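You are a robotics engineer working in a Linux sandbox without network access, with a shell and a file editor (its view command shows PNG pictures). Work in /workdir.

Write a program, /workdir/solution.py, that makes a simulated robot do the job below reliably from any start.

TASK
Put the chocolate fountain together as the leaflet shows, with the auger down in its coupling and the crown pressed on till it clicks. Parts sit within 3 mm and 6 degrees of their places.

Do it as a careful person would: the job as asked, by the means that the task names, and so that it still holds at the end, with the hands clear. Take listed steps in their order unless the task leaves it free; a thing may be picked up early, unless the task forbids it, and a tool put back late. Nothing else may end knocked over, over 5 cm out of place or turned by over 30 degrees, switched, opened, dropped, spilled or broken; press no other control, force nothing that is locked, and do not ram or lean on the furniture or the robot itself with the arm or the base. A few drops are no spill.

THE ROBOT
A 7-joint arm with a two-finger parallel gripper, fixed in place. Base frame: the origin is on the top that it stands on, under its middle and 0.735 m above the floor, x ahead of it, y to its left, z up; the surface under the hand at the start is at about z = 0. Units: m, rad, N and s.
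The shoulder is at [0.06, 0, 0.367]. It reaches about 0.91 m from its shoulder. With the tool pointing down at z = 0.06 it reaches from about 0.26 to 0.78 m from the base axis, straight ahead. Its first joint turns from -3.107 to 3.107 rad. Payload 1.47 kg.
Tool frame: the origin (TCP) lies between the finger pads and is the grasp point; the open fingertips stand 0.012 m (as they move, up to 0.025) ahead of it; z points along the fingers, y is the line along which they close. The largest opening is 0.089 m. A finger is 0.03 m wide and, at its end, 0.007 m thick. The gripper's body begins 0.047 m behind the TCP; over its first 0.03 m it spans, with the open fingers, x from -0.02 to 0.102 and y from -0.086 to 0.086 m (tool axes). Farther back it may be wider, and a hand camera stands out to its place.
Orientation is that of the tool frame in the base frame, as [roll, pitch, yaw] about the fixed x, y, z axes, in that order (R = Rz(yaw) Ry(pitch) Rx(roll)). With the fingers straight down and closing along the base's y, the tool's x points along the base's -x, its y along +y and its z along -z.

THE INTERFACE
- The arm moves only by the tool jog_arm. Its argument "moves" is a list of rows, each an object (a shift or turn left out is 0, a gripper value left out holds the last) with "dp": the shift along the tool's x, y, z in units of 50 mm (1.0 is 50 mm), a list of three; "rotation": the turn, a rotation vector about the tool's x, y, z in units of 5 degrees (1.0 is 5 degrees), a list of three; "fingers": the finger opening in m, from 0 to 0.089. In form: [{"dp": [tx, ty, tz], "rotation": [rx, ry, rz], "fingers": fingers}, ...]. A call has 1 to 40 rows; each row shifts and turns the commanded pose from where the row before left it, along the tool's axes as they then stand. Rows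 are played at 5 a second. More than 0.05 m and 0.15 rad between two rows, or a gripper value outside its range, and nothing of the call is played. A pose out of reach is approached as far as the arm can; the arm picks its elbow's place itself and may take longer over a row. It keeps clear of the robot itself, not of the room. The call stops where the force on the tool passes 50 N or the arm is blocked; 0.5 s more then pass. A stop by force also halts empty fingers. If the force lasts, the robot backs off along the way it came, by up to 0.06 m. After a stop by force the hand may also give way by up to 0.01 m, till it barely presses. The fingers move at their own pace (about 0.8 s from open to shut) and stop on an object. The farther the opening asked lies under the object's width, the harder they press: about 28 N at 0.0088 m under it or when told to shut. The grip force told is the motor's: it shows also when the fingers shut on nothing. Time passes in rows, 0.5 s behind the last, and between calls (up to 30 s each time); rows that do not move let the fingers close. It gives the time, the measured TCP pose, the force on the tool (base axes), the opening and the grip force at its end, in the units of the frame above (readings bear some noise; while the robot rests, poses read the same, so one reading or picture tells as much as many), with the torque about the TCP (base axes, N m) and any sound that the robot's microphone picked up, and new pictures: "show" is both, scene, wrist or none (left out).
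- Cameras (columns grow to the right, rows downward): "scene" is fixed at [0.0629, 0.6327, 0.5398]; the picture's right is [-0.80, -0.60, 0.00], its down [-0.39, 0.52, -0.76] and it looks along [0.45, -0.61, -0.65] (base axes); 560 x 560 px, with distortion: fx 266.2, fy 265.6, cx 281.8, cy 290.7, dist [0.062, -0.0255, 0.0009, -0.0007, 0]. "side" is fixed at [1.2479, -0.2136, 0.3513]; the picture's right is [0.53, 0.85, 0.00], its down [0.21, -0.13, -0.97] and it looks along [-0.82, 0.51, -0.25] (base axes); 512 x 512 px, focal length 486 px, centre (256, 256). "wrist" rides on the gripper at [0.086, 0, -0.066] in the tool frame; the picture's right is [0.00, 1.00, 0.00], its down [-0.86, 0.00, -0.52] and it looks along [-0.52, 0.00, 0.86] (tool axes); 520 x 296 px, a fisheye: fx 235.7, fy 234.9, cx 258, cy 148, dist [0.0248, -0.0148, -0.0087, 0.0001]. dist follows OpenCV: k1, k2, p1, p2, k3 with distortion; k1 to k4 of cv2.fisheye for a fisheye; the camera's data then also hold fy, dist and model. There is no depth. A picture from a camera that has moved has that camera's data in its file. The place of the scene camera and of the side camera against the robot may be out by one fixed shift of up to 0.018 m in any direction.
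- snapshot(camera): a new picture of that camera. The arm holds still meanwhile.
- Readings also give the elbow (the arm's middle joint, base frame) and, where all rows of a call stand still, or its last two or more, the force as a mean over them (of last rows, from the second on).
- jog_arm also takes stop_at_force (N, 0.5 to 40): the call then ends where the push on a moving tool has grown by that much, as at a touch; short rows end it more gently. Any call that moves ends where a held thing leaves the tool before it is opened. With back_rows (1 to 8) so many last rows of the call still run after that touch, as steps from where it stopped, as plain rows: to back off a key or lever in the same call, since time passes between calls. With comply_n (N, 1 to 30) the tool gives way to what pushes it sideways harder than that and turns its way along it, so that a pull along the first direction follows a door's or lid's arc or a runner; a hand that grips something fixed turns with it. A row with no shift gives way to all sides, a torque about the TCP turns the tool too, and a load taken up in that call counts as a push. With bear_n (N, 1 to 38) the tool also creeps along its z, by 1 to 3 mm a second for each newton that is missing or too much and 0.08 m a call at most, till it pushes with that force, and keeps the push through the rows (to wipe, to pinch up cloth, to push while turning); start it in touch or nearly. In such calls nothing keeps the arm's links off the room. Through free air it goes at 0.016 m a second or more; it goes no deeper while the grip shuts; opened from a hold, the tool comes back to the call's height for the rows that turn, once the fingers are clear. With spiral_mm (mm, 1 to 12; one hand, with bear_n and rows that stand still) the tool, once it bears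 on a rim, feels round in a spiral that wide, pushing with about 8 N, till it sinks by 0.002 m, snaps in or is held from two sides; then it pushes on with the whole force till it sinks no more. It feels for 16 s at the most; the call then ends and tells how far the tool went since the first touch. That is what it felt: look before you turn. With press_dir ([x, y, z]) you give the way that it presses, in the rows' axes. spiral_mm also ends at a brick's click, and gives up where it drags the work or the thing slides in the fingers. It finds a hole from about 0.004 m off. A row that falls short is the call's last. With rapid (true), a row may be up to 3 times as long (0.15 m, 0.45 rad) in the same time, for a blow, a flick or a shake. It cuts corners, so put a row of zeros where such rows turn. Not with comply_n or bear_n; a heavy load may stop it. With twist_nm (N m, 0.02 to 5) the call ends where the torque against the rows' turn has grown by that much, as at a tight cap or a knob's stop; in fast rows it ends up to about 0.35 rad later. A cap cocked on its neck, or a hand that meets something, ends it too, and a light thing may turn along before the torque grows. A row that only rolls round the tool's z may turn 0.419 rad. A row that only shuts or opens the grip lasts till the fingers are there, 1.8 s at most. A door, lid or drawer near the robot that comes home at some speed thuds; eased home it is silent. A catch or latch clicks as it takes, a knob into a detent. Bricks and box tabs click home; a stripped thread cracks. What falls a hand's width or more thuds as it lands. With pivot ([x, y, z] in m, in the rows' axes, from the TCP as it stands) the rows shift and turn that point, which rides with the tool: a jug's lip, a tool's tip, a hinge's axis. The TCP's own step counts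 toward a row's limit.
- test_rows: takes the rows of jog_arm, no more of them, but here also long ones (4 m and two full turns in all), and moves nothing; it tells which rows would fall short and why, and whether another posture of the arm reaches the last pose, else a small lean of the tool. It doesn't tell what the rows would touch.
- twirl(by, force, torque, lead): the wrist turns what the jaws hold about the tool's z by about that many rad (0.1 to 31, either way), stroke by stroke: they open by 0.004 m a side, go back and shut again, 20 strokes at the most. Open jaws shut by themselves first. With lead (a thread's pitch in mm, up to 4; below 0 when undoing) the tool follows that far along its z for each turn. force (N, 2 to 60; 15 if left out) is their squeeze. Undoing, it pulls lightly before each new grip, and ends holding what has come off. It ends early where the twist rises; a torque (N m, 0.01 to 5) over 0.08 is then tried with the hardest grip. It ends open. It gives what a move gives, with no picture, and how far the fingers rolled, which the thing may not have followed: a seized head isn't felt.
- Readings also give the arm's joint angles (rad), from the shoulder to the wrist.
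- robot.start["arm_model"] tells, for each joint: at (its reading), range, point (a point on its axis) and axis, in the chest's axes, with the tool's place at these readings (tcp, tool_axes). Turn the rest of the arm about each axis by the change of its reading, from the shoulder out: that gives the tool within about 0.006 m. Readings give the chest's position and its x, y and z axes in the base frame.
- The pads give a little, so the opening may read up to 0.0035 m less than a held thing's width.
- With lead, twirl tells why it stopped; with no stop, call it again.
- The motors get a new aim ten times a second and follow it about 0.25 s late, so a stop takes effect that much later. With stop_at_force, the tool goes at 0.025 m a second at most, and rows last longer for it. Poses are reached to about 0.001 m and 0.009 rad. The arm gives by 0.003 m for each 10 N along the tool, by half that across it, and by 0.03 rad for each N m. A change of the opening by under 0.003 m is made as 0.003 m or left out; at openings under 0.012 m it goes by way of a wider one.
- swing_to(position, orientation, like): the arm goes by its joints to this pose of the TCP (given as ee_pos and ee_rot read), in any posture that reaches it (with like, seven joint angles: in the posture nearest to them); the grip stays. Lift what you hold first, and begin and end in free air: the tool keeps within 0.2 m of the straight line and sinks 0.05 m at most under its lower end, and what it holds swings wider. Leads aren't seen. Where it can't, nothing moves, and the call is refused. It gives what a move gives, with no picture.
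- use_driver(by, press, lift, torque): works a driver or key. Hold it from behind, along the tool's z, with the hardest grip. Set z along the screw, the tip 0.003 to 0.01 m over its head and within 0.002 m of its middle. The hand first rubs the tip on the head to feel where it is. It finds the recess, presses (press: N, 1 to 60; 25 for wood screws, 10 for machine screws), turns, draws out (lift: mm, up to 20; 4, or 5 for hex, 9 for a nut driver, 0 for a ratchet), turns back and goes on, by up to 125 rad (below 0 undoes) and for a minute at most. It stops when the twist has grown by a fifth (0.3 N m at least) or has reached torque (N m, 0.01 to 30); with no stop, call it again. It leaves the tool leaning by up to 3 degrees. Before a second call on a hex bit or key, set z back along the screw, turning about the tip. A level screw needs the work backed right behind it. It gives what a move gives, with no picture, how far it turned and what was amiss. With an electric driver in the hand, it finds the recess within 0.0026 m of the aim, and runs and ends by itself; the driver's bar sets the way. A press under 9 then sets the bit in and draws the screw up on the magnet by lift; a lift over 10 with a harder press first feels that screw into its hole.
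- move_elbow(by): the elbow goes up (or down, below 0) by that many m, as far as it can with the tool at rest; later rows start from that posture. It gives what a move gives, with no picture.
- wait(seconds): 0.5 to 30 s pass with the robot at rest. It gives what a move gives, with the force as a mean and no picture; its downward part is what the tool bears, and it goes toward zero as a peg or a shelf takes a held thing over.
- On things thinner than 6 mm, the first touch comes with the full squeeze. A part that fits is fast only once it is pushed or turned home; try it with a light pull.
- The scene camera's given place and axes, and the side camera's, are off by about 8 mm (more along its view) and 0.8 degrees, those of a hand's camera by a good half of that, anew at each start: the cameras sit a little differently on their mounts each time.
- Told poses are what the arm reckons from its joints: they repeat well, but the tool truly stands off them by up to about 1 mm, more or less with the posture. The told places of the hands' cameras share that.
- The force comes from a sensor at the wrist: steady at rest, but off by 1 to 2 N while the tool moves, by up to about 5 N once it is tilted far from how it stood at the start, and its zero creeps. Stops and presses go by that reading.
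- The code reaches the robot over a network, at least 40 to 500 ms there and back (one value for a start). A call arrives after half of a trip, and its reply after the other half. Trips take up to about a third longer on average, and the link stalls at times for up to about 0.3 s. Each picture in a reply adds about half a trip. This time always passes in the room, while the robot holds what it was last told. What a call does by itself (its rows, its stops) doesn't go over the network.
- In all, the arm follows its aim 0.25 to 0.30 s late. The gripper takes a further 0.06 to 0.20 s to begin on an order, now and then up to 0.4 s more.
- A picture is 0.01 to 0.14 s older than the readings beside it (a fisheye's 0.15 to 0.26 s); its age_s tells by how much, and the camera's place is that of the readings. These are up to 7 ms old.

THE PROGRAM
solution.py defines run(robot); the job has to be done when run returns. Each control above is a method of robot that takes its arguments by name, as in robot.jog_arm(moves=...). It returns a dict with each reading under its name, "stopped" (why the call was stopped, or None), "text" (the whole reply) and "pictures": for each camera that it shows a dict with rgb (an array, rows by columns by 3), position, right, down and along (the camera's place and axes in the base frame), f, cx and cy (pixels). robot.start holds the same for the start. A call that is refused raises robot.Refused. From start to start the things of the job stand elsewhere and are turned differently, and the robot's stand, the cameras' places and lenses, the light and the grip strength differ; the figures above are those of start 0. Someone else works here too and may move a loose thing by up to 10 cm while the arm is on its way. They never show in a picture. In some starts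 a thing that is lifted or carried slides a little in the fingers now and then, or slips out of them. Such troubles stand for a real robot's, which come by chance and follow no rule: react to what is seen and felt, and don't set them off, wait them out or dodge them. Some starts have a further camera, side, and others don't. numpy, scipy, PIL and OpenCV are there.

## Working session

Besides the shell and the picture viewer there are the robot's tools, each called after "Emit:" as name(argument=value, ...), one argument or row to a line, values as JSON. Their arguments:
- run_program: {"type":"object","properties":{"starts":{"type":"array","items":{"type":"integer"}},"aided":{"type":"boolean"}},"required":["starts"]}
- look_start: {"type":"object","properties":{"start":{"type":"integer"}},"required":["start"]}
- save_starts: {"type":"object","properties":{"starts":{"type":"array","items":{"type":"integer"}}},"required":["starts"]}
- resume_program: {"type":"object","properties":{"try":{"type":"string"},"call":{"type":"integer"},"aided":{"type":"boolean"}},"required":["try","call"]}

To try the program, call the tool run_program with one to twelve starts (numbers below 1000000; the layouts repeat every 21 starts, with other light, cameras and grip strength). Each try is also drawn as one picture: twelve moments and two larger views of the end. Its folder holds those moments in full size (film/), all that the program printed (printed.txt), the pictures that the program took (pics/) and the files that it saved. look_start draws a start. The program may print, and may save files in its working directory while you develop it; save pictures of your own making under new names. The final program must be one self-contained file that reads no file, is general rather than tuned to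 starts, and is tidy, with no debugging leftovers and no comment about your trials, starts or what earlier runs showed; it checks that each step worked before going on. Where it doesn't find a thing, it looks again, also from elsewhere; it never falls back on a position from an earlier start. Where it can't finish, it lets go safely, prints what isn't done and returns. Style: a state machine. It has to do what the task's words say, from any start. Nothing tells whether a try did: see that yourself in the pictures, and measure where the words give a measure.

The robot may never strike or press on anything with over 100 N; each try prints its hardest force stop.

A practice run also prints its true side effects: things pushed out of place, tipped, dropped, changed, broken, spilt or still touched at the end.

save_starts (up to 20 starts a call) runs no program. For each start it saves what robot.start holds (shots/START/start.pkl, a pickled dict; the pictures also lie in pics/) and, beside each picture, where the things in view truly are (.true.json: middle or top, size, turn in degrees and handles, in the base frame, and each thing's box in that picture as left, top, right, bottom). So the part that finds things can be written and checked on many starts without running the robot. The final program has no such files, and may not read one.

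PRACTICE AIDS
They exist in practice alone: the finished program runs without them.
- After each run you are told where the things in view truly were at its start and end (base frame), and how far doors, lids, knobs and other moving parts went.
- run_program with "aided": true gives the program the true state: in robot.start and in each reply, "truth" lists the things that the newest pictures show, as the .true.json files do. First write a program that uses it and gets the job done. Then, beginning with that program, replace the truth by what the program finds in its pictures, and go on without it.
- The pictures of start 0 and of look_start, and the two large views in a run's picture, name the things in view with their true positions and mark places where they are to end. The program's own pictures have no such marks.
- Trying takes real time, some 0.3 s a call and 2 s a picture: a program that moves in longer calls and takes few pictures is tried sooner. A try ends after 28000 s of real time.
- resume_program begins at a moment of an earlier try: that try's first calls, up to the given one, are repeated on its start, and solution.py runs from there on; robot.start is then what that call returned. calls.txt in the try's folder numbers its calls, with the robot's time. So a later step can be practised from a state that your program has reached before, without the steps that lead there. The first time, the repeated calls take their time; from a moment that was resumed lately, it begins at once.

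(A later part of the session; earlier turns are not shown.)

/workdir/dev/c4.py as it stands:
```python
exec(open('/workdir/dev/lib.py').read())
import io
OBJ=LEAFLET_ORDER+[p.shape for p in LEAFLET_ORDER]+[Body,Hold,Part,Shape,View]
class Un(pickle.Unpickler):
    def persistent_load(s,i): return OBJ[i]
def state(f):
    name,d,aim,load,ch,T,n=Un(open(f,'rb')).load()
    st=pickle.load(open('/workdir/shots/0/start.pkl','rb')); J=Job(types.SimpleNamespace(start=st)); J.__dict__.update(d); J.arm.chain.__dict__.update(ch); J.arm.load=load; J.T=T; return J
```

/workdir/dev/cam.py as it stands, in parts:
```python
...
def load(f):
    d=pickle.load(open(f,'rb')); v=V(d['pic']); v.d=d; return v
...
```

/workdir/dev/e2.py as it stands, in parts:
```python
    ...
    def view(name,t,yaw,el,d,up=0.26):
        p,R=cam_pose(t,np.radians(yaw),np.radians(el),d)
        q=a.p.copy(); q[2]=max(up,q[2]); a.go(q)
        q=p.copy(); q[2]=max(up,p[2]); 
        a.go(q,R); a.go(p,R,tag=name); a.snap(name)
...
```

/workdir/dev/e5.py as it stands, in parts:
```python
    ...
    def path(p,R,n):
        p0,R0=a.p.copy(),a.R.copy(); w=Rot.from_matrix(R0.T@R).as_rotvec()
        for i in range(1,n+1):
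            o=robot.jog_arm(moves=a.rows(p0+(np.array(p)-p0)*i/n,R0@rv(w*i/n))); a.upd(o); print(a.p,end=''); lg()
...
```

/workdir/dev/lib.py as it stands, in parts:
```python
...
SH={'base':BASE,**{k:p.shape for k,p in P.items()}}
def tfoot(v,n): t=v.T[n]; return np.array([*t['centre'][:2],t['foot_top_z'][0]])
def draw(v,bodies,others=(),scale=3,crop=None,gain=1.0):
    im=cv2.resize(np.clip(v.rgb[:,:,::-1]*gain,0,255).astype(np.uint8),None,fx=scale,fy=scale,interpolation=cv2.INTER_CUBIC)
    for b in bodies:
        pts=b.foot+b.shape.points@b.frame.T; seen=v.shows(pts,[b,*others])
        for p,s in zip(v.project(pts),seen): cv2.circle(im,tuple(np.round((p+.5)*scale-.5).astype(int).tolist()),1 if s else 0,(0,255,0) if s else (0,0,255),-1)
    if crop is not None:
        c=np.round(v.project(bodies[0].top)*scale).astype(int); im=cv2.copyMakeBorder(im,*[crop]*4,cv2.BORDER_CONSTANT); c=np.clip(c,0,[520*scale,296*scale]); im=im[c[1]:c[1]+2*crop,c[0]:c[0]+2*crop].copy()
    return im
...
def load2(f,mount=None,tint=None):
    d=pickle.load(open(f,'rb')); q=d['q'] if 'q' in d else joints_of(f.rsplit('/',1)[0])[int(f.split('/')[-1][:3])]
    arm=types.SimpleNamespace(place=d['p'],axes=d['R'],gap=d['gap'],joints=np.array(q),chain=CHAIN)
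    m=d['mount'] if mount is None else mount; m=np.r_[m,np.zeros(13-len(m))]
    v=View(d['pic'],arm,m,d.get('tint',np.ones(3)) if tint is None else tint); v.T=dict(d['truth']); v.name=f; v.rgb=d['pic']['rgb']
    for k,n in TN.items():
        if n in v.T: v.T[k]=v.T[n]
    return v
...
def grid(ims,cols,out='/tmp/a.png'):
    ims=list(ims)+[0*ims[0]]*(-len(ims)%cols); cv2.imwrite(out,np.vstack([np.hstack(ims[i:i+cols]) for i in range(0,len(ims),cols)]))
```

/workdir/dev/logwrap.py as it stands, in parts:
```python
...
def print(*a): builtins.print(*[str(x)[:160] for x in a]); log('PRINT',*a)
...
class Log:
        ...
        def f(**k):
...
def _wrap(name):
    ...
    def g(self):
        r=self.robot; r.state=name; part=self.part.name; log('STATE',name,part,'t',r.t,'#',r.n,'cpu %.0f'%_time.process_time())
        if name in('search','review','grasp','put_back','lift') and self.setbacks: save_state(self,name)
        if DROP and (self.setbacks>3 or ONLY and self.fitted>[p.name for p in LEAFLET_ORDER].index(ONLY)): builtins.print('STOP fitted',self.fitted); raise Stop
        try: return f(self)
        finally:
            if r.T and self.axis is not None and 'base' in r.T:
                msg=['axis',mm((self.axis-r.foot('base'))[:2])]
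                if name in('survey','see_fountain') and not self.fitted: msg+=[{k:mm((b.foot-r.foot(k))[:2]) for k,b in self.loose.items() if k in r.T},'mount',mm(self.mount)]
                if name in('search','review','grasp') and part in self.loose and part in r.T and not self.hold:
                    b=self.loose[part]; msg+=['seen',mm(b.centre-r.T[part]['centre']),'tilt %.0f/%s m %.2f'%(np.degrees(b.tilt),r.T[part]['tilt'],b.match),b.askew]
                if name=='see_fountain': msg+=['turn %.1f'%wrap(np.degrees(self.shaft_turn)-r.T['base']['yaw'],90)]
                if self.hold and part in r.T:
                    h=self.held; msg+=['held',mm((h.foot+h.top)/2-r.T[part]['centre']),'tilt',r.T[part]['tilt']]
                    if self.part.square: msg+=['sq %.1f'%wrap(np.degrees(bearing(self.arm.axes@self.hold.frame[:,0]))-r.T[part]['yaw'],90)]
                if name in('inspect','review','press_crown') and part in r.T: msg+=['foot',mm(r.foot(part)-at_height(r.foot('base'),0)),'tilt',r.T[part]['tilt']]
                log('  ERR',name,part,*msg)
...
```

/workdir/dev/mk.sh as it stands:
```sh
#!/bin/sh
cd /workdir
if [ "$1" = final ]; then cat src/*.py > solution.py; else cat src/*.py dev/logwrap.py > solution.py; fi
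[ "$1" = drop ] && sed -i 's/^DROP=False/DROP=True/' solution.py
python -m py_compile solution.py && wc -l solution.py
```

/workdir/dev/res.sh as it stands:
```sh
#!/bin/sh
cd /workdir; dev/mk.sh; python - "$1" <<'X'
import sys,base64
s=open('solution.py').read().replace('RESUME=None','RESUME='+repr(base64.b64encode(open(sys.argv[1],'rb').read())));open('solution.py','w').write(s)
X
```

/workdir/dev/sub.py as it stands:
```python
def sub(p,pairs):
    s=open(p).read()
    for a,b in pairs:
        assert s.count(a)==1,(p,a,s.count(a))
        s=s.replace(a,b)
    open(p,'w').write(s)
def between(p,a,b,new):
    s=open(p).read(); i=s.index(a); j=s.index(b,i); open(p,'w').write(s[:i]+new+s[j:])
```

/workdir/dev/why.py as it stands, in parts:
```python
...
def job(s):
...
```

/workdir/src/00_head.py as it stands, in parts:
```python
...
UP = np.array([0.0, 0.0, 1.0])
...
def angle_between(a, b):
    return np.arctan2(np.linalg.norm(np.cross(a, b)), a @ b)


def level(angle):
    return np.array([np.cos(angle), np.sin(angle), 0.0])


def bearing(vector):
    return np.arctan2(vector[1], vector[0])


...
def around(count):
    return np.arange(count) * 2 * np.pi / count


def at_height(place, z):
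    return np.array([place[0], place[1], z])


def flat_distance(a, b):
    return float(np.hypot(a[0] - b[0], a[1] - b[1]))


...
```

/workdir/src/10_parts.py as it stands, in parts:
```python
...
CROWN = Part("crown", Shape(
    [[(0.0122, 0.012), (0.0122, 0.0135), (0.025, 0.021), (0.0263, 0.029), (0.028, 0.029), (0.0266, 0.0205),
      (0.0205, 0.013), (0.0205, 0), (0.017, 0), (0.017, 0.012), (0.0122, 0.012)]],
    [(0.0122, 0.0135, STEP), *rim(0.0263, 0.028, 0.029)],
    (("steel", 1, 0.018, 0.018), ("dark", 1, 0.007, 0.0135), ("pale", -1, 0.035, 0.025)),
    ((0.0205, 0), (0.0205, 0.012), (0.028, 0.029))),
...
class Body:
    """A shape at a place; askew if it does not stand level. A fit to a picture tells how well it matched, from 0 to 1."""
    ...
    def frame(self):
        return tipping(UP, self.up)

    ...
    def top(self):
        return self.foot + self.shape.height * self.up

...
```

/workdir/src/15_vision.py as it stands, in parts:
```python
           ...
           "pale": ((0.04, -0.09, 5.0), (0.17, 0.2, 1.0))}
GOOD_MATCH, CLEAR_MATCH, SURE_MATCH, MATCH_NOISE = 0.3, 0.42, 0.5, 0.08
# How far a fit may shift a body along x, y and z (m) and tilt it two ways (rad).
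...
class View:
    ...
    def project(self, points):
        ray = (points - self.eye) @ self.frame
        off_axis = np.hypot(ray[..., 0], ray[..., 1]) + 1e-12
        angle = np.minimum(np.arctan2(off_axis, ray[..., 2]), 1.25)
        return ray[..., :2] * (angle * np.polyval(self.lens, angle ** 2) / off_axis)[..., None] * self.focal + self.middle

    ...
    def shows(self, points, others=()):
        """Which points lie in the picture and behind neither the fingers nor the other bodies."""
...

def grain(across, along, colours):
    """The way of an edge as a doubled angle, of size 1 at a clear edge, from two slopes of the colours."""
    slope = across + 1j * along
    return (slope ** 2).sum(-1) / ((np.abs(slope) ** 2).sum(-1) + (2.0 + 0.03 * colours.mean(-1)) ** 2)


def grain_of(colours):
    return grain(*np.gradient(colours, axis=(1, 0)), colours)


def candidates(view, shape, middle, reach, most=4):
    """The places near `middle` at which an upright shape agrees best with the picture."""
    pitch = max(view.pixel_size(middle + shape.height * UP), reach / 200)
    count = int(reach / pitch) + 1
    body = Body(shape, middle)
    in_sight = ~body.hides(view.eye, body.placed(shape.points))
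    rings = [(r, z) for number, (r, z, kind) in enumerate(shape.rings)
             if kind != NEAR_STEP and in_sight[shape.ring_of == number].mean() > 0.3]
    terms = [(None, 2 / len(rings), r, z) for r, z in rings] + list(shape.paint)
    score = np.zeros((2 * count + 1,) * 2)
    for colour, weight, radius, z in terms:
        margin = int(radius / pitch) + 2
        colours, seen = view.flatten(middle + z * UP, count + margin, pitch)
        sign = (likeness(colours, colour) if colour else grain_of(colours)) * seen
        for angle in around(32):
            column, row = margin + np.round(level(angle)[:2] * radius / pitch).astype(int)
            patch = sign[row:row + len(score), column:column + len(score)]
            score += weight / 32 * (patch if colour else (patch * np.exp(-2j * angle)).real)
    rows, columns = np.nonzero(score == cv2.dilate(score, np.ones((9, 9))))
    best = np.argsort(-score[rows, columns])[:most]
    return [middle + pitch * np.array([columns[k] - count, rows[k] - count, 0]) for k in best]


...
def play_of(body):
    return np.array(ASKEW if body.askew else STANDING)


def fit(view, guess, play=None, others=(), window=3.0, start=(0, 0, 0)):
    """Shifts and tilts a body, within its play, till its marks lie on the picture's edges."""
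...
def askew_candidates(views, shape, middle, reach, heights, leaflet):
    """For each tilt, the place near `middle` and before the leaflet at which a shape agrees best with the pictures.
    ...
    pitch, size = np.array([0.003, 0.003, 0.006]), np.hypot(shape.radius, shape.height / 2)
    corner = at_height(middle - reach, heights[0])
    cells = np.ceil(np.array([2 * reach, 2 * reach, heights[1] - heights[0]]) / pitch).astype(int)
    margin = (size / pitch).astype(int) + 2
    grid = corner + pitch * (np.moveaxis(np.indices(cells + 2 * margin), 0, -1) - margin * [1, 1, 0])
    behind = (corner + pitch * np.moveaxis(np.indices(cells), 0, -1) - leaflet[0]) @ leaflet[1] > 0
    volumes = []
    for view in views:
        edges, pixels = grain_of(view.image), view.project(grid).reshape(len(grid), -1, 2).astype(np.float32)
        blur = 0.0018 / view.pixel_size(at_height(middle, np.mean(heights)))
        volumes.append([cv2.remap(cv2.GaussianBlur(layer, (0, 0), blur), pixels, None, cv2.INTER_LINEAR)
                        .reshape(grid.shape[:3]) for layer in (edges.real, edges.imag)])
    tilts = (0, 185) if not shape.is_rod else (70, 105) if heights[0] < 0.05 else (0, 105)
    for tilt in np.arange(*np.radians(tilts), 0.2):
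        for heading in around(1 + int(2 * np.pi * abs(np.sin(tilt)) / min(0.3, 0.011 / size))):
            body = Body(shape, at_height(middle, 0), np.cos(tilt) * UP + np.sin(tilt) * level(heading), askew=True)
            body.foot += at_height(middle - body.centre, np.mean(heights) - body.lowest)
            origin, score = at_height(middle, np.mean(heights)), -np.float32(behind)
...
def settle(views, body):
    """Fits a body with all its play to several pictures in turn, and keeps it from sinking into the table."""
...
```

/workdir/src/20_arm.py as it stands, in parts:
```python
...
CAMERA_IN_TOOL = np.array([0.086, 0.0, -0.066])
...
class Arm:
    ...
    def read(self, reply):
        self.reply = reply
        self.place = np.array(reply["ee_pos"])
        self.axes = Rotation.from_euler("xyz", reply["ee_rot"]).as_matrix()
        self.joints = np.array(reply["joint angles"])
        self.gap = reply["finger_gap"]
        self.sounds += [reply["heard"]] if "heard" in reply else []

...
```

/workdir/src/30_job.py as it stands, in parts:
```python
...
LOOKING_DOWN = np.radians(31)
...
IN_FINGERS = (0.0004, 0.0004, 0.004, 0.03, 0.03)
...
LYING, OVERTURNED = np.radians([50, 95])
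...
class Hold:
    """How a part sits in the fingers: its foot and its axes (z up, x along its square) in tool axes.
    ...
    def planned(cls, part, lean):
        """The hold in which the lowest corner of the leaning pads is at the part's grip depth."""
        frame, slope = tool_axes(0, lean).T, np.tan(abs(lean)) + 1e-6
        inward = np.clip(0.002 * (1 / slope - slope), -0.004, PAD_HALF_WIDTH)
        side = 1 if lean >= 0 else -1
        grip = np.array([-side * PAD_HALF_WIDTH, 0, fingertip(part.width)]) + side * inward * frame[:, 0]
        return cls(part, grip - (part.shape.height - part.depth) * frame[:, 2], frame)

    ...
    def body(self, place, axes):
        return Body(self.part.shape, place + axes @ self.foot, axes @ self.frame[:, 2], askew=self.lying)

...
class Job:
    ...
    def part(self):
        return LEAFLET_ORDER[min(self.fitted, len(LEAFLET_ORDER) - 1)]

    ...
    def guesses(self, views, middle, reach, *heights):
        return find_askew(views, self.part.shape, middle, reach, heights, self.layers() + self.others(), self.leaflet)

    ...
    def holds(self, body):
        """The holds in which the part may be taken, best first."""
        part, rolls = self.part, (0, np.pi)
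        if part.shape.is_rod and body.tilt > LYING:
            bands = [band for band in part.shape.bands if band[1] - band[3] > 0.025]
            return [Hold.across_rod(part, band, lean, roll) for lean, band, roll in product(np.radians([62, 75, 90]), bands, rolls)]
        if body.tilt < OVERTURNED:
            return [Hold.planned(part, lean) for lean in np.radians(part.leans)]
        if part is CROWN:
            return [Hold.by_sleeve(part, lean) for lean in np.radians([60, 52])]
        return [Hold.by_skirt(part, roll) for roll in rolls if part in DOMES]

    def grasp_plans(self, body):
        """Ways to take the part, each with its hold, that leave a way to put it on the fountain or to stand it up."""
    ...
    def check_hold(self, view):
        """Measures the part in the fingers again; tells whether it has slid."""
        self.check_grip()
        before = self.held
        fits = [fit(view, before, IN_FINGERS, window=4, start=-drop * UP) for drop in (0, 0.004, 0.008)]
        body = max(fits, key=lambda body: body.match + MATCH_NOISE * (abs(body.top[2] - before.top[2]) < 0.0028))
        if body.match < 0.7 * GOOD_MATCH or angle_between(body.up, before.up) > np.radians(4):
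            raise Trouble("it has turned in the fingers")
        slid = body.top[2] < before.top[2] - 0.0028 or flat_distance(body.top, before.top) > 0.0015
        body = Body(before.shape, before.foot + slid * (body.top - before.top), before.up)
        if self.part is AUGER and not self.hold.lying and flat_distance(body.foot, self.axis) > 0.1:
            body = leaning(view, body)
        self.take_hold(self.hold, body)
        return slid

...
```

View /tmp/a.png

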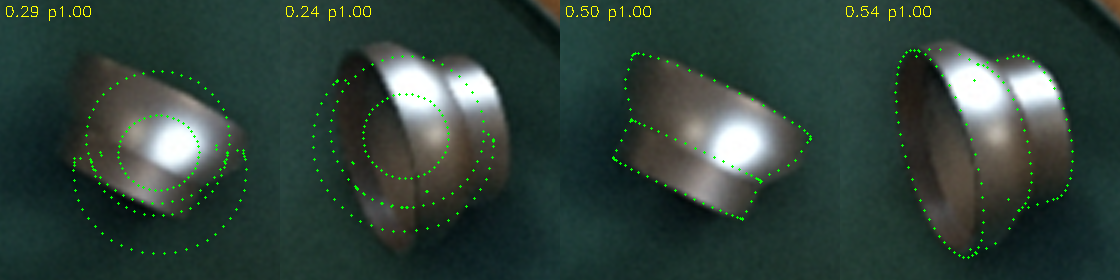

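```bash
cd /workdir && cat > dev/c8.py <<'E'
exec(open('/workdir/dev/c4.py').read())
import os
if not os.path.exists('/tmp/pairs.pkl'):
    out=[]
    for d in sorted(glob.glob('runs/02[0-7]_*')+glob.glob('runs/03*')):
        fs=sorted(glob.glob(d+'/*_search_*.pkl')); n=Counter()
        for fa,fb in zip(fs[::2],fs[1::2]):
            k=fa.split('_')[-1][:-4]; a,b=load2(fa),load2(fb)
            if k not in a.T or k=='basin' or a.T[k]['tilt']<20 or a.T[k]['centre'][2]>0.06: continue
            c=np.array(a.T[k]['centre']); near=max(np.linalg.norm(v.eye-c) for v in (a,b))<0.26
            if not all(v.shows(c[None])[0] and np.linalg.norm(v.project(c)-v.middle)<(60 if near else 140) for v in (a,b)) or n[k,near]>=(2 if k=='crown' else 1): continue
            n[k,near]+=1; out.append((fa,fb,k,near))
    pickle.dump(out,open('/tmp/pairs.pkl','wb'))
g0=grain_of
def g1(im):
    hp=im-cv2.GaussianBlur(im,(0,0),SIG); return grain(*np.gradient(GAIN*hp,axis=(1,0)),im)
mode=sys.argv[1]
if mode!='0': SIG,GAIN=map(float,mode.split(',')); grain_of=g1
res=[]
for fa,fb,k,near in pickle.load(open('/tmp/pairs.pkl','rb')):
    vs=[load2(fa),load2(fb)]; t=vs[0].T[k]; c=np.array(t['centre'])
    cs=sorted(askew_candidates(vs,SH[k],c+[0.004,-0.005,0],0.03 if near else 0.15,(0,0.04 if near else 0.018),(np.array([9,9,0]),level(0.7))),key=lambda b:-b.match)
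    rank=m=-1
    for i,b in enumerate(cs[:150]):
        if np.linalg.norm(b.centre-c)<0.02 and abs(np.degrees(b.tilt)-t['tilt'])<20:
            s=settle(vs,b)
            if np.linalg.norm(s.centre-c)<0.005 and abs(np.degrees(s.tilt)-t['tilt'])<6 and s.match>0.42: rank,m=i,s.match; break
    res.append(f"{fa[5:8]}/{fa[14:16]}{k[:2]}{t['tilt']}{'n' if near else 'f'}:{rank}({m:.2f})")
print(mode,' '.join(res))
E
export OMP_NUM_THREADS=1; time python dev/c8.py 0
```

```text
0 020/50to90f:0(0.67) 020/50to90n:0(0.67) 020/51to94f:-1(-1.00) 020/53to95f:-1(-1.00) 020/53to95n:2(0.68) 020/55to94f:0(0.47) 020/55to94n:0(0.70) 021/57to94f:-1(-1.00) 021/57to94n:5(0.61) 021/58to87f:-1(-1.00) 021/58to87n:0(0.60) 021/59to97f:0(0.69) 021/59to97n:0(0.73) 021/60to94f:-1(-1.00) 021/60to94n:0(0.60) 021/61to87f:0(0.63) 021/61to87n:-1(-1.00) 022/62sm124f:14(0.64) 022/63cr180f:3(0.62) 022/63cr180f:6(0.63) 022/64cr180f:-1(-1.00) 022/64cr180f:-1(-1.00) 022/65me180n:0(0.55) 022/66la180f:0(0.69) 022/66la180n:0(0.59) 022/67sm180f:1(0.68) 023/75cr71f:22(0.59) 023/75cr71f:12(0.59) 025/62cr155n:0(0.67) 025/62cr155f:-1(-1.00) 025/63me180f:0(0.65) 025/63me180n:0(0.61) 025/64me180f:0(0.63) 025/64me180n:0(0.58) 025/66la177f:0(0.66) 025/66la177n:0(0.53) 025/67sm180f:-1(-1.00) 025/67sm180n:0(0.61) 025/67cr71f:3(0.59) 025/67cr71f:27(0.51) 025/67cr71n:0(0.54) 027/63cr180f:5(0.62) 027/63cr180n:0(0.65) 027/63cr71f:2(0.58) 027/63cr71n:0(0.56) 027/66la180f:0(0.71) 027/66la180n:0(0.57) 030/63cr71f:0(0.55) 030/63cr71n:-1(-1.00) 030/63cr71f:-1(-1.00) 030/63cr71n:2(0.42) 031/63cr71f:12(0.60) 031/63cr71n:6(0.52) 031/63cr71f:18(0.51) 031/63cr71n:12(0.51)
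real	2m57.372s
user	2m55.635s
sys	0m1.767s
```

```bash
cd /workdir && export OMP_NUM_THREADS=1; python dev/c8.py 1.5,2 & python dev/c8.py 2.5,1.3; wait
```

```text
2.5,1.3 020/50to90f:0(0.67) 020/50to90n:0(0.67) 020/51to94f:-1(-1.00) 020/53to95f:-1(-1.00) 020/53to95n:3(0.68) 020/55to94f:0(0.60) 020/55to94n:0(0.71) 021/57to94f:-1(-1.00) 021/57to94n:2(0.62) 021/58to87f:14(0.50) 021/58to87n:0(0.62) 021/59to97f:0(0.68) 021/59to97n:0(0.72) 021/60to94f:-1(-1.00) 021/60to94n:0(0.60) 021/61to87f:0(0.64) 021/61to87n:-1(-1.00) 022/62sm124f:24(0.66) 022/63cr180f:0(0.61) 022/63cr180f:3(0.63) 022/64cr180f:-1(-1.00) 022/64cr180f:-1(-1.00) 022/65me180n:0(0.55) 022/66la180f:0(0.69) 022/66la180n:0(0.59) 022/67sm180f:0(0.68) 023/75cr71f:11(0.59) 023/75cr71f:10(0.59) 025/62cr155n:0(0.67) 025/62cr155f:-1(-1.00) 025/63me180f:0(0.64) 025/63me180n:0(0.61) 025/64me180f:0(0.63) 025/64me180n:0(0.59) 025/66la177f:0(0.67) 025/66la177n:0(0.55) 025/67sm180f:-1(-1.00) 025/67sm180n:0(0.61) 025/67cr71f:1(0.59) 025/67cr71f:6(0.48) 025/67cr71n:0(0.54) 027/63cr180f:4(0.62) 027/63cr180n:0(0.65) 027/63cr71f:7(0.58) 027/63cr71n:0(0.56) 027/66la180f:0(0.71) 027/66la180n:0(0.57) 030/63cr71f:4(0.55) 030/63cr71n:0(0.52) 030/63cr71f:-1(-1.00) 030/63cr71n:0(0.60) 031/63cr71f:16(0.61) 031/63cr71n:0(0.53) 031/63cr71f:26(0.55) 031/63cr71n:1(0.49)
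1.5,2 020/50to90f:0(0.67) 020/50to90n:0(0.67) 020/51to94f:-1(-1.00) 020/53to95f:-1(-1.00) 020/53to95n:3(0.68) 020/55to94f:0(0.60) 020/55to94n:0(0.71) 021/57to94f:-1(-1.00) 021/57to94n:3(0.62) 021/58to87f:16(0.57) 021/58to87n:0(0.62) 021/59to97f:0(0.69) 021/59to97n:0(0.72) 021/60to94f:-1(-1.00) 021/60to94n:0(0.60) 021/61to87f:0(0.64) 021/61to87n:-1(-1.00) 022/62sm124f:6(0.66) 022/63cr180f:1(0.64) 022/63cr180f:3(0.63) 022/64cr180f:-1(-1.00) 022/64cr180f:-1(-1.00) 022/65me180n:0(0.55) 022/66la180f:0(0.70) 022/66la180n:0(0.59) 022/67sm180f:0(0.68) 023/75cr71f:5(0.59) 023/75cr71f:7(0.59) 025/62cr155n:0(0.67) 025/62cr155f:-1(-1.00) 025/63me180f:0(0.65) 025/63me180n:0(0.61) 025/64me180f:0(0.62) 025/64me180n:0(0.58) 025/66la177f:0(0.66) 025/66la177n:0(0.55) 025/67sm180f:-1(-1.00) 025/67sm180n:0(0.61) 025/67cr71f:0(0.59) 025/67cr71f:4(0.48) 025/67cr71n:0(0.54) 027/63cr180f:4(0.62) 027/63cr180n:0(0.65) 027/63cr71f:6(0.58) 027/63cr71n:0(0.56) 027/66la180f:0(0.71) 027/66la180n:0(0.57) 030/63cr71f:2(0.55) 030/63cr71n:0(0.52) 030/63cr71f:-1(-1.00) 030/63cr71n:0(0.45) 031/63cr71f:12(0.61) 031/63cr71n:0(0.53) 031/63cr71f:24(0.54) 031/63cr71n:0(0.50)
```

```bash
cd /workdir && python - <<'E'
exec(open('dev/sub.py').read())
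sub('src/15_vision.py',[('''        edges, pixels = grain_of(view.image), view.project(grid).reshape(len(grid), -1, 2).astype(np.float32)
''','''        detail = 2 * (view.image - cv2.GaussianBlur(view.image, (0, 0), 1.5))
        edges = grain(*np.gradient(detail, axis=(1, 0)), view.image)
        pixels = view.project(grid).reshape(len(grid), -1, 2).astype(np.float32)
''')])
between('src/15_vision.py','def grain(across','def candidates(','''def grain(colours, detail=None):
    """The ways of the edges in a picture, or in its fine detail, as doubled angles; of size 1 at a clear edge."""
    across, along = np.gradient(colours if detail is None else detail, axis=(1, 0))
    slope = across + 1j * along
    return (slope ** 2).sum(-1) / ((np.abs(slope) ** 2).sum(-1) + (2.0 + 0.03 * colours.mean(-1)) ** 2)


''')
sub('src/15_vision.py',[("grain_of(colours)","grain(colours)"),('''        detail = 2 * (view.image - cv2.GaussianBlur(view.image, (0, 0), 1.5))
        edges = grain(*np.gradient(detail, axis=(1, 0)), view.image)
''','''        edges = grain(view.image, 2 * (view.image - cv2.GaussianBlur(view.image, (0, 0), 1.5)))
''')])
E
grep -n "grain" src/*.py; cat > dev/c9.py <<'E'
exec(open('/workdir/dev/c4.py').read())
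res={}
for d in sys.argv[1:]:
    sts={int(f.split('_')[-2]):f for f in glob.glob(d+'/*.st')}
    fs=sorted(glob.glob(d+'/*_search_*.pkl')+glob.glob(d+'/*_review_*.pkl'))[:60]
    for fa,fb in zip(fs[::2],fs[1::2]):
        k=fa.split('_')[-1][:-4]; vs=[load2(fa),load2(fb)]; n=int(fa.split('/')[-1][:3])
        if not [s for s in sts if s<n]: continue
        J=state(sts[max(s for s in sts if s<n)]); v=vs[0]; lean=angle_between(v.axes[:,2],-UP)-LOOKING_DOWN; h=level(bearing(v.axes[:,2]))
        ts=[w.place+w.axes@CAMERA_IN_TOOL-0.19*(UP-np.tan(angle_between(w.axes[:,2],-UP)-LOOKING_DOWN+0.12)*level(bearing(w.axes[:,2]))) for w in vs]
        if np.linalg.norm(ts[0]-ts[1])>0.012: continue
        low=max(0,ts[0][2]-0.04); g=J.guesses(vs,ts[0],0.03,low,low+0.04)
        if g: res.setdefault((k,bool(np.linalg.norm(g[0].centre-v.T[k]['centre'])<0.008),'review' in fa),[]).append(round(float(g[0].match),2))
for k in sorted(res): print(k,sorted(res[k]))
E
export OMP_NUM_THREADS=1; python dev/c9.py runs/027_start6[23] & python dev/c9.py runs/027_start6[46] runs/03[01]_start63; wait
```

```text
src/15_vision.py:92:def grain(colours, detail=None):
src/15_vision.py:112:        sign = (likeness(colours, colour) if colour else grain(colours)) * seen
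src/15_vision.py:277:        edges = grain(view.image, 2 * (view.image - cv2.GaussianBlur(view.image, (0, 0), 1.5)))Traceback (most recent call last):
  File "/workdir/dev/c9.py", line 4, in <module>
    sts={int(f.split('_')[-2]):f for f in glob.glob(d+'/*.st')}
         ~~~^^^^^^^^^^^^^^^^^^
ValueError: invalid literal for int() with base 10: 'put'
Traceback (most recent call last):
  File "/workdir/dev/c9.py", line 4, in <module>
    sts={int(f.split('_')[-2]):f for f in glob.glob(d+'/*.st')}
         ~~~^^^^^^^^^^^^^^^^^^
ValueError: invalid literal for int() with base 10: 'put'
```

```bash
cd /workdir && sed -i "s/int(f.split('_')\[-2\]):f/int(f.split('state_')[1].split('_')[0]):f/" dev/c9.py; export OMP_NUM_THREADS=1; python dev/c9.py runs/027_start6[23] & python dev/c9.py runs/027_start6[46] runs/03[01]_start63; wait; cat dev/b4.py; sed -n 1,25p dev/why.py
```

```text
('crown', False, False) [0.31, 0.32, 0.32]
('crown', False, True) [0.38, 0.4, 0.42]
('crown', True, False) [0.56, 0.56, 0.58, 0.67]
('large', False, True) [0.32]
('large', True, False) [0.74]
('medium', False, True) [0.33, 0.35, 0.36]
('medium', True, False) [0.71, 0.74]
('small', False, True) [0.33, 0.36, 0.37, 0.37, 0.38, 0.4]
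('small', True, False) [0.67, 0.71, 0.72]
('crown', False, False) [0.31, 0.32]
('crown', False, True) [0.37, 0.39]
('crown', True, False) [0.5, 0.5, 0.51, 0.51, 0.52, 0.52, 0.59, 0.85]
('large', False, True) [0.33, 0.33, 0.34]
('large', True, False) [0.53, 0.54, 0.55, 0.58, 0.58, 0.75, 0.79]
('medium', False, True) [0.4]
('medium', True, False) [0.72, 0.75]
('small', False, True) [0.32, 0.34, 0.37]
('small', True, False) [0.69]
exec(open('/workdir/dev/why.py').read().split("if __name__")[0])
rng=np.random.default_rng(int(sys.argv[1]))
for s in (0,1,3,5,6,7,9,11):
    out=[]
    for k,tilt in (('large',180),('medium',180),('small',180),('small',124),('crown',180),('crown',71),('tower',93)):
        J=job(s); p=P[k]; J.homes={n:(b.foot,0.0) for n,b in J.loose.items()}; J.fitted=LEAFLET_ORDER.index(p)
        for q in LEAFLET_ORDER[:J.fitted]: J.loose.pop(q.name,None)
        home=J.homes['basin' if k=='tower' else p.name][0]; t=np.radians(tilt-0.5); b=Body(p.shape,0*UP,np.cos(t)*UP+np.sin(t)*level(rng.uniform(0,7)),askew=True); b.foot=home+at_height(-b.centre,-b.lowest)
        J.loose[p.name]=b; t0=time.time(); o=J.grasp_plans(b); dt=time.time()-t0
        if not o: out.append(f'{k}{tilt}: NONE'); continue
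        pl,h=o[0]; to=np.degrees(h.body(*J.stand_plans(h)[0].route[-1]).tilt) if h.lying else -1
        out.append(f'{k}{tilt}: c{pl.cost-max(to,0)/9.55:.1f} ->{to:.0f} {dt:.0f}s')
    print(s,' | '.join(out),flush=True)
exec(open('dev/lib.py').read())
import json
NAMES={'chocolate fountain base':'base','fountain basin':'basin','drive coupling':'coupling','auger':'auger','fountain tower':'tower','lump sieve':'sieve','large tier':'large','medium tier':'medium','small tier':'small','fountain crown':'crown'}
class Fake:
    Refused=KeyError
    def __init__(s,st): s.start=st
def job(s):
    T={}
    for f in glob.glob(f'shots/{s}/pics/*.true.json')+glob.glob(f'shots/{s}/*.true.json')+glob.glob(f'shots/{s+21}/pics/*.true.json')+glob.glob(f'shots/{s+21}/*.true.json'):
        j=json.load(open(f)); j=j if isinstance(j,list) else j.get('things',j)
        for t in j:
            if t['name'] in NAMES: T.setdefault(NAMES[t['name']],t)
    J=Job(Fake(pickle.load(open(f'shots/{s}/start.pkl','rb')))); ft=lambda n:np.array([*T[n]['centre'][:2],T[n]['foot_top_z'][0]])
    J.axis=ft('base'); J.shaft_turn=np.radians(T['base']['yaw']); back=level(J.shaft_turn+np.pi/2); J.leaflet=(J.axis+0.175*back,back)
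    J.loose={p.name:Body(p.shape,ft(n)) for n,p in P.items() if n in T}
    J.arm.joints=np.array([0,0,0,1.8,0,1.2,0.])
    return J
def comps(self, joints, room, gap=None, load=None, at_work=False):
        tcp, tool, points, axes = self.chain.forward(joints)
        links, link_radii = self.chain.link_balls(tool, points, axes)
        balls = np.vstack([HAND_BALLS, finger_balls(gap or self.gap), self.load if load is None else load])
        hand = tcp[:, None] + balls[:, :3] @ tool.transpose(0, 2, 1)
        lifted = len(HAND_BALLS) if at_work else len(balls)
        gaps = dict(link=room.gaps(links) - link_radii, linkz=links[..., 2] - link_radii,
                linkself=post_gaps(links[:, :3], ROBOT_POSTS) - link_radii[:3],
```

```bash
cd /workdir && python - <<'E'
exec(open('dev/sub.py').read())
sub('src/15_vision.py',[("0.3, 0.42, 0.5, 0.08","0.3, 0.42, 0.46, 0.08")])
sub('src/30_job.py',[('''            return [Hold.planned(part, lean) for lean in np.radians(part.leans)]
''','''            leans = (55, 72, 45, 88, 30) if part is CROWN and body.tilt > LYING else part.leans
            return [Hold.planned(part, lean) for lean in np.radians(leans)]
''')])
E
cat > dev/b5.py <<'E'
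exec(open('/workdir/dev/why.py').read().split("if __name__")[0])
rng=np.random.default_rng(int(sys.argv[1]))
for s in (0,1,3,5,6,7,9,11)[int(sys.argv[1])::2]:
    out=[]
    for a in around(8):
        J=job(s); p=CROWN; J.homes={n:(b.foot,0.0) for n,b in J.loose.items()}; J.fitted=8; J.loose={}
        home=J.homes[str(rng.choice(['crown','crown','lump sieve','large tier','medium tier','small tier']))][0]; t=np.radians(71); b=Body(p.shape,0*UP,np.cos(t)*UP+np.sin(t)*level(a),askew=True); b.foot=home+at_height(-b.centre,-b.lowest)
        J.loose[p.name]=b; o=J.grasp_plans(b); r='%.2f'%flat_distance(home,[0.06,0])
        out.append(f'{r} NONE' if not o else f'{r} c{o[0][0].cost:.1f} l{np.degrees(angle_between(o[0][1].frame[:,2],-UP)):.0f}')
    print(s,' | '.join(out),flush=True)
E
export OMP_NUM_THREADS=1; python dev/b5.py 0 & python dev/b5.py 1; wait
```

```text
0 0.61 c1.0 l72 | 0.68 c1.1 l72 | 0.68 c1.1 l72 | 0.81 c3.4 l55 | 0.81 c1.8 l45 | 0.81 c2.1 l45 | 0.81 c3.8 l55 | 0.81 c4.7 l88
1 0.70 c1.6 l72 | 0.66 c0.9 l55 | 0.81 c1.8 l45 | 0.60 c1.5 l72 | 0.80 c4.0 l55 | 0.80 c4.5 l88 | 0.81 NONE | 0.60 c0.9 l55
3 0.72 c1.9 l88 | 0.73 c2.4 l88 | 0.59 c0.8 l55 | 0.52 c2.6 l88 | 0.59 c2.2 l72 | 0.59 c0.9 l55 | 0.52 c0.8 l55 | 0.73 c1.8 l88
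5 0.16 c1.8 l55 | 0.16 c2.5 l45 | 0.29 c2.6 l88 | 0.21 c3.2 l88 | 0.16 c4.2 l88 | 0.29 c1.5 l55 | 0.16 c3.6 l30 | 0.21 c1.2 l55
6 0.37 c2.3 l72 | 0.37 c2.1 l88 | 0.37 c1.7 l55 | 0.31 c2.5 l45 | 0.17 c6.5 l88 | 0.31 c1.5 l55 | 0.31 c2.5 l72 | 0.17 c2.2 l55
7 0.69 c1.4 l72 | 0.69 c1.5 l72 | 0.84 c7.0 l72 | 0.84 c4.7 l55 | 0.63 c3.0 l88 | 0.84 c4.5 l30 | 0.63 c0.8 l55 | 0.69 c1.2 l72
11 0.82 NONE | 0.81 c5.2 l72 | 0.72 c0.9 l55 | 0.82 c2.8 l45 | 0.81 c2.8 l45 | 0.81 c4.3 l72 | 0.81 c5.4 l88 | 0.72 c1.8 l88
9 0.21 c1.1 l55 | 0.30 c3.8 l88 | 0.35 c2.2 l88 | 0.14 c5.3 l88 | 0.28 c2.7 l88 | 0.28 c1.6 l55 | 0.30 c1.6 l55 | 0.14 c2.0 l55
```

```bash
cd /workdir && dev/res.sh runs/027_start63/state_545_grasp.st; sed -i "s/        if DROP and (self.setbacks>3/        if (self.setbacks>2/" solution.py
```

```text
1866 solution.py
```

Emit:
resume_program(
  try="027_start63",
  call=545,
  aided=true,
)

```text
start 63: the program ran to its end; ended at 1055 s after 51 calls; force stops 0; side effects: fountain crown is still touched; picture: runs/032_start63/film.png
truly, at the start (base frame, m): chocolate fountain base middle [0.46, 0.26, 0.05], turned 0.0 degrees; fountain basin middle [0.138, 0.307, 0.023], turned 0.0 degrees; drive coupling middle [0.296, 0.179, 0.017], turned -6.0 degrees; auger middle [0.29, 0.282, 0.071], turned 0.0 degrees; fountain tower middle [0.29, 0.362, 0.084], turned 0.0 degrees; lump sieve middle [0.736, 0.219, 0.017], turned 0.0 degrees; large tier middle [0.655, 0.337, 0.019], turned 0.0 degrees; medium tier middle [0.805, 0.347, 0.019], turned 0.0 degrees; small tier middle [0.63, 0.212, 0.019], turned 0.0 degrees; fountain crown middle [0.838, 0.217, 0.019], turned 0.0 degrees; chocolate fountain leaflet middle [0.46, 0.542, 0.133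], turned -4.0 degrees; basin tray middle [0.19, 0.287, 0.008], turned 0.0 degrees; kitchen tap lever middle [0.428, 0.775, 0.247], turned to -0.0 degrees (shut 0.0, open 40.0)
truly, at the end (base frame, m): chocolate fountain base middle [0.492, 0.316, 0.05], turned -13.0 degrees; fountain basin middle [0.493, 0.316, 0.094], turned -90.0 degrees; fountain tower middle [0.492, 0.315, 0.159], turned -26.0 degrees; lump sieve middle [0.493, 0.315, 0.092], turned 55.0 degrees; large tier middle [0.493, 0.315, 0.127], turned 64.0 degrees; medium tier middle [0.492, 0.316, 0.164], turned 136.0 degrees; small tier middle [0.492, 0.315, 0.2], turned -1.0 degrees; fountain crown middle [0.852, 0.272, 0.049], turned -52.0 degrees; tier tray middle [0.73, 0.287, 0.006], turned 0.0 degrees
truly, parts that move: kitchen tap lever turns from 0 (shut) to 40 (open) degrees: -0 at the start, -0 to -0 on the way, -0 at the end
put_back, crown: a swing was stopped: the held thing left the tool; the commanded pose is now the measured one
lift, crown: it slid in the fingers
STOP fitted 8
```

```bash
cd /workdir && grep -E "^(EVENT|PRINT|  REFUSED|  ERR)" runs/032_start63/log.txt | cut -c1-150
```

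```text
  ERR grasp crown axis [0.4, -0.8] held [-0.3, -0.6, 2.8] tilt 180
  ERR lift crown axis [0.4, -0.8] held [0.4, -0.1, 3.1] tilt 180
  REFUSED swing_to [0.307, 1.288, 0.031, 1.0, 1.829, 0.539, -2.203] -> [0.2032 0.8175 0.     1.5834 1.1148 0.5401 1.3683] [0.7217 0.1928 0.1253] it fo
EVENT inhand crown 563 1001.6 [69.8, -27.5, 100.3] tilt 0 [0.852, 0.272, 0.019] gap 0.0288 the held thing left the tool; the commanded pose is now the
  ERR put_back crown axis [0.4, -0.8] held [-96.8, -6.3, 78.6] tilt 0
PRINT put_back, crown: a swing was stopped: the held thing left the tool; the commanded pose is now the measured one
  ERR back_off crown axis [0.4, -0.8]
  ERR search crown axis [0.4, -0.8] seen [-0.2, 0.5, -0.5] tilt 0/0 m 0.00 False
  ERR grasp crown axis [0.4, -0.8] held [-0.1, -0.3, -0.5] tilt 0
  ERR lift crown axis [0.4, -0.8] held [0.6, 0.4, -3.9] tilt 0
PRINT lift, crown: it slid in the fingers
```

```bash
cd /workdir && grep -B1 -h "PRINT lift.*slid" runs/0{1[6-9],2[0-9],3?}_*/log.txt | grep ERR | cut -c1-100; grep -l "PRINT lift.*slid" runs/0{1[6-9],2[0-9],3?}_*/log.txt; grep -hE "ERR (lift|carry)" runs/02[2-7]_*/log.txt | python -c "
import sys,re,collections,numpy as np
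d=collections.defaultdict(list)
for l in sys.stdin:
    m=re.match(r'  ERR (\w+) (.*) axis .* held (\[.*?\]) tilt (\d+)',l)
    if m and int(m[4])<5 and abs(eval(m[3])[2])<15: d[m[2],m[1]].append(eval(m[3])[2])
for k in sorted(d): v=np.array(d[k]); print(k,len(v),'mean %.1f'%v.mean(),np.sort(v[np.abs(v)>2.5]))
"
```

```text
  ERR lift crown axis [1.5, -0.2] held [0.9, -1.1, -7.5] tilt 0
  ERR lift crown axis [0.2, -0.2] held [-0.5, 0.3, -4.4] tilt 0
  ERR lift auger axis [0.7, 0.8] held [-0.1, 1.0, -2.9] tilt 0 sq 1.2
  ERR lift crown axis [0.5, 0.6] held [-1.2, 0.5, -3.7] tilt 0
  ERR lift crown axis [0.5, 0.6] held [-1.3, 0.3, -3.8] tilt 0
  ERR lift crown axis [-0.5, 0.2] held [-1.2, -0.6, -3.7] tilt 0
  ERR lift crown axis [-0.5, 0.2] held [-1.8, 0.0, -3.2] tilt 0
  ERR lift crown axis [-0.5, 0.2] held [-0.9, -0.1, -2.8] tilt 0
  ERR lift crown axis [0.4, -0.8] held [0.6, 0.4, -3.9] tilt 0
runs/016_start15/log.txt
runs/017_start26/log.txt
runs/021_start57/log.txt
runs/023_start68/log.txt
runs/024_start89/log.txt
runs/032_start63/log.txt
('auger', 'carry') 31 mean -0.5 []
('auger', 'lift') 31 mean -0.6 []
('basin', 'carry') 33 mean 0.2 []
('basin', 'lift') 33 mean -0.1 []
('crown', 'carry') 14 mean 0.0 []
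('crown', 'lift') 32 mean -0.7 [-6.3 -3.8 -3.7 -3.7 -3.2 -2.8]
('drive coupling', 'carry') 31 mean -0.0 []
('drive coupling', 'lift') 31 mean -0.1 []
('large tier', 'carry') 22 mean 0.3 []
('large tier', 'lift') 31 mean -0.4 [-8.2]
('lump sieve', 'carry') 30 mean 0.1 []
('lump sieve', 'lift') 31 mean 0.0 []
('medium tier', 'carry') 22 mean -0.1 [-4.2]
('medium tier', 'lift') 28 mean -0.1 []
('small tier', 'carry') 19 mean -0.2 []
('small tier', 'lift') 32 mean -0.1 []
('tower', 'carry') 31 mean -0.2 []
('tower', 'lift') 31 mean -0.2 []
```

```bash
cd /workdir && cat > dev/d1.py <<'E'
exec(open('/workdir/dev/lib.py').read())
ims=[]
for d in sorted(glob.glob('runs/02[1-7]_*')+glob.glob('runs/032*')):
    for f in sorted(glob.glob(d+'/*_lift_crown.pkl')):
        n=int(f.split('/')[-1][:3]); g=[x for x in sorted(glob.glob(d+'/*_grasp_crown.pkl')) if int(x.split('/')[-1][:3])<n][-1]
        a,v=load2(g),load2(f)
        if a.T['crown']['tilt']>3: continue
        b=fit(a,Body(CROWN.shape,at_height(tfoot(a,'crown'),0.004))); b=fit(a,b,play_of(b)/5)
        h=Body(b.shape,v.place+v.axes@a.axes.T@(b.foot-a.place),v.axes@a.axes.T@b.up)
        fs=[fit(v,h,IN_FINGERS,window=4,start=-z*UP) for z in (0,.004,.008)]; st=fit(v,h,np.array(IN_FINGERS)/8,window=1.5)
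        best=max(fs,key=lambda q:q.match+MATCH_NOISE*(abs(q.top[2]-h.top[2])<0.0028))
        print(f[5:20],'%.2f still %.2f'%(b.match,st.match),[(round(q.match,2),round(float(q.top[2]-h.top[2])*1000,1)) for q in fs],'<<<' if best.top[2]<h.top[2]-0.0028 else '')
        if best.top[2]<h.top[2]-0.0028: ims+=[draw(v,[h],crop=190),draw(v,[best],crop=190)]
grid(ims[:8],4)
E
OMP_NUM_THREADS=1 python dev/d1.py
```

```text
022_start63/499 0.76 still 0.66 [(0.72, 0.3), (0.44, -3.9), (0.5, -8.0)] 
022_start64/355 0.76 still 0.59 [(0.77, 0.8), (0.46, -3.3), (0.43, -7.9)] 
023_start68/321 0.72 still 0.63 [(0.56, -3.8), (0.57, -3.8), (0.56, -3.9)] <<<
023_start68/341 0.72 still 0.65 [(0.56, -4.4), (0.54, -4.3), (0.55, -4.3)] <<<
023_start68/361 0.69 still 0.70 [(0.74, 0.7), (0.52, -4.3), (0.53, -4.3)] 
023_start69/292 0.72 still 0.65 [(0.7, 0.9), (0.5, -3.0), (0.51, -6.6)] 
023_start70/296 0.82 still 0.70 [(0.47, -2.5), (0.52, -3.4), (0.61, -7.3)] <<<
023_start71/296 0.58 still 0.64 [(0.74, 1.1), (0.49, -3.3), (0.43, -7.2)] 
023_start72/298 0.67 still 0.65 [(0.54, -2.7), (0.55, -2.9), (0.55, -3.2)] 
023_start73/308 0.68 still 0.58 [(0.68, 0.2), (0.45, -3.6), (0.41, -7.2)] 
023_start74/302 0.74 still 0.62 [(0.74, 0.6), (0.5, -3.0), (0.47, -7.6)] 
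023_start75/291 0.70 still 0.72 [(0.73, 0.7), (0.45, -3.0), (0.47, -4.0)] 
023_start76/341 0.71 still 0.63 [(0.75, 0.8), (0.51, -3.1), (0.53, -6.9)] 
023_start77/316 0.68 still 0.58 [(0.71, 1.0), (0.52, -3.1), (0.51, -6.8)] 
023_start78/336 0.59 still 0.48 [(0.64, 0.9), (0.39, -2.5), (0.4, -3.4)] 
023_start79/312 0.76 still 0.72 [(0.73, 0.0), (0.74, 0.1), (0.44, -8.2)] 
024_start89/076 0.71 still 0.67 [(0.52, -3.1), (0.52, -3.5), (0.53, -3.6)] <<<
024_start89/096 0.71 still 0.50 [(0.54, -3.6), (0.53, -3.5), (0.54, -3.6)] <<<
024_start89/116 0.71 still 0.64 [(0.54, -3.1), (0.54, -3.1), (0.54, -3.2)] <<<
024_start89/136 0.71 still 0.64 [(0.53, -3.4), (0.53, -3.5), (0.55, -6.9)] <<<
024_start89/152 0.71 still 0.06 [(0.06, -0.1), (0.05, -3.3), (0.05, -7.9)] 
024_start90/076 0.62 still 0.59 [(0.72, 0.8), (0.48, -3.4), (0.5, -3.9)] 
024_start90/100 0.70 still 0.71 [(0.74, 0.9), (0.49, -3.7), (0.49, -6.9)] 
024_start90/136 0.65 still 0.54 [(0.72, 0.6), (0.45, -3.6), (0.38, -7.6)] 
024_start90/163 0.70 still 0.63 [(0.72, 0.8), (0.46, -3.2), (0.38, -7.0)] 
025_start62/406 0.68 still 0.63 [(0.73, 1.5), (0.51, -2.8), (0.5, -7.2)] 
025_start67/410 0.68 still 0.64 [(0.77, 0.8), (0.5, -3.0), (0.46, -7.4)] 
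027_start62/489 0.57 still 0.49 [(0.69, 1.0), (0.52, -2.9), (0.5, -7.7)] 
027_start63/525 0.75 still 0.62 [(0.72, 0.3), (0.45, -3.9), (0.42, -7.8)] 
027_start64/340 0.76 still 0.71 [(0.74, 0.5), (0.46, -3.8), (0.45, -7.4)] 
027_start64/377 0.76 still 0.75 [(0.75, 0.3), (0.53, -3.2), (0.43, -6.4)] 
027_start66/737 0.87 still 0.63 [(0.75, 0.1), (0.52, -2.4), (0.56, -3.8)] 
027_start66/793 0.82 still 0.69 [(0.7, 0.0), (0.69, 0.1), (0.36, -7.2)] 
032_start63/595 0.76 still 0.58 [(0.51, -3.8), (0.51, -4.0), (0.51, -4.3)] <<<
```

View /tmp/a.png

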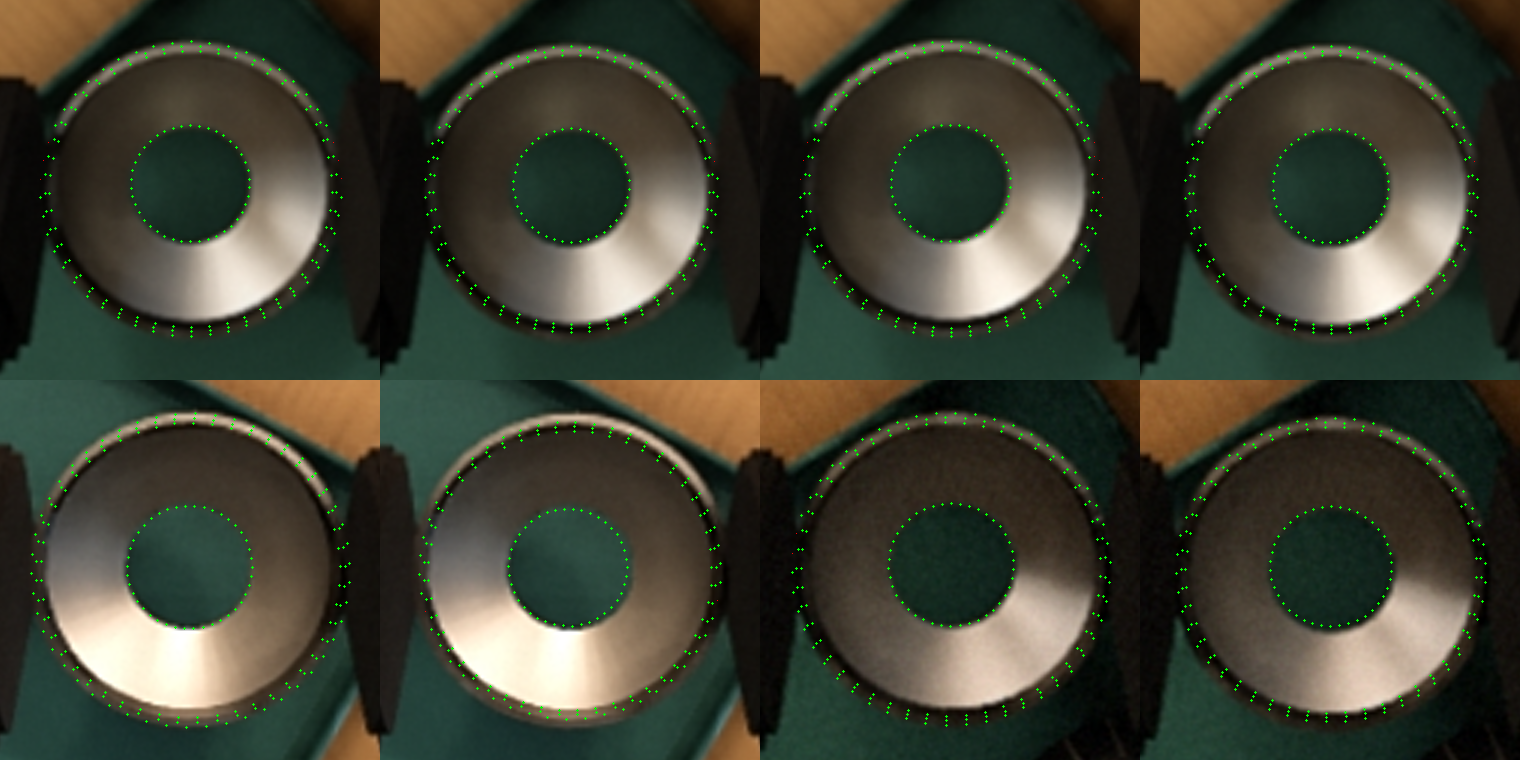

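```bash
cd /workdir && python - <<'E'
exec(open('dev/sub.py').read())
sub('src/30_job.py',[('''        fits = [fit(view, before, IN_FINGERS, window=4, start=-drop * UP) for drop in (0, 0.004, 0.008)]
''','''        fits = [fit(view, before, IN_FINGERS, window=window, start=-drop * UP)
                for window, drop in ((1.5, 0), (4, 0), (4, 0.004), (4, 0.008))]
''')])
E
mkdir -p bak/src_033 && cp src/*.py bak/src_033/ && dev/mk.sh
```

```text
1867 solution.py
```

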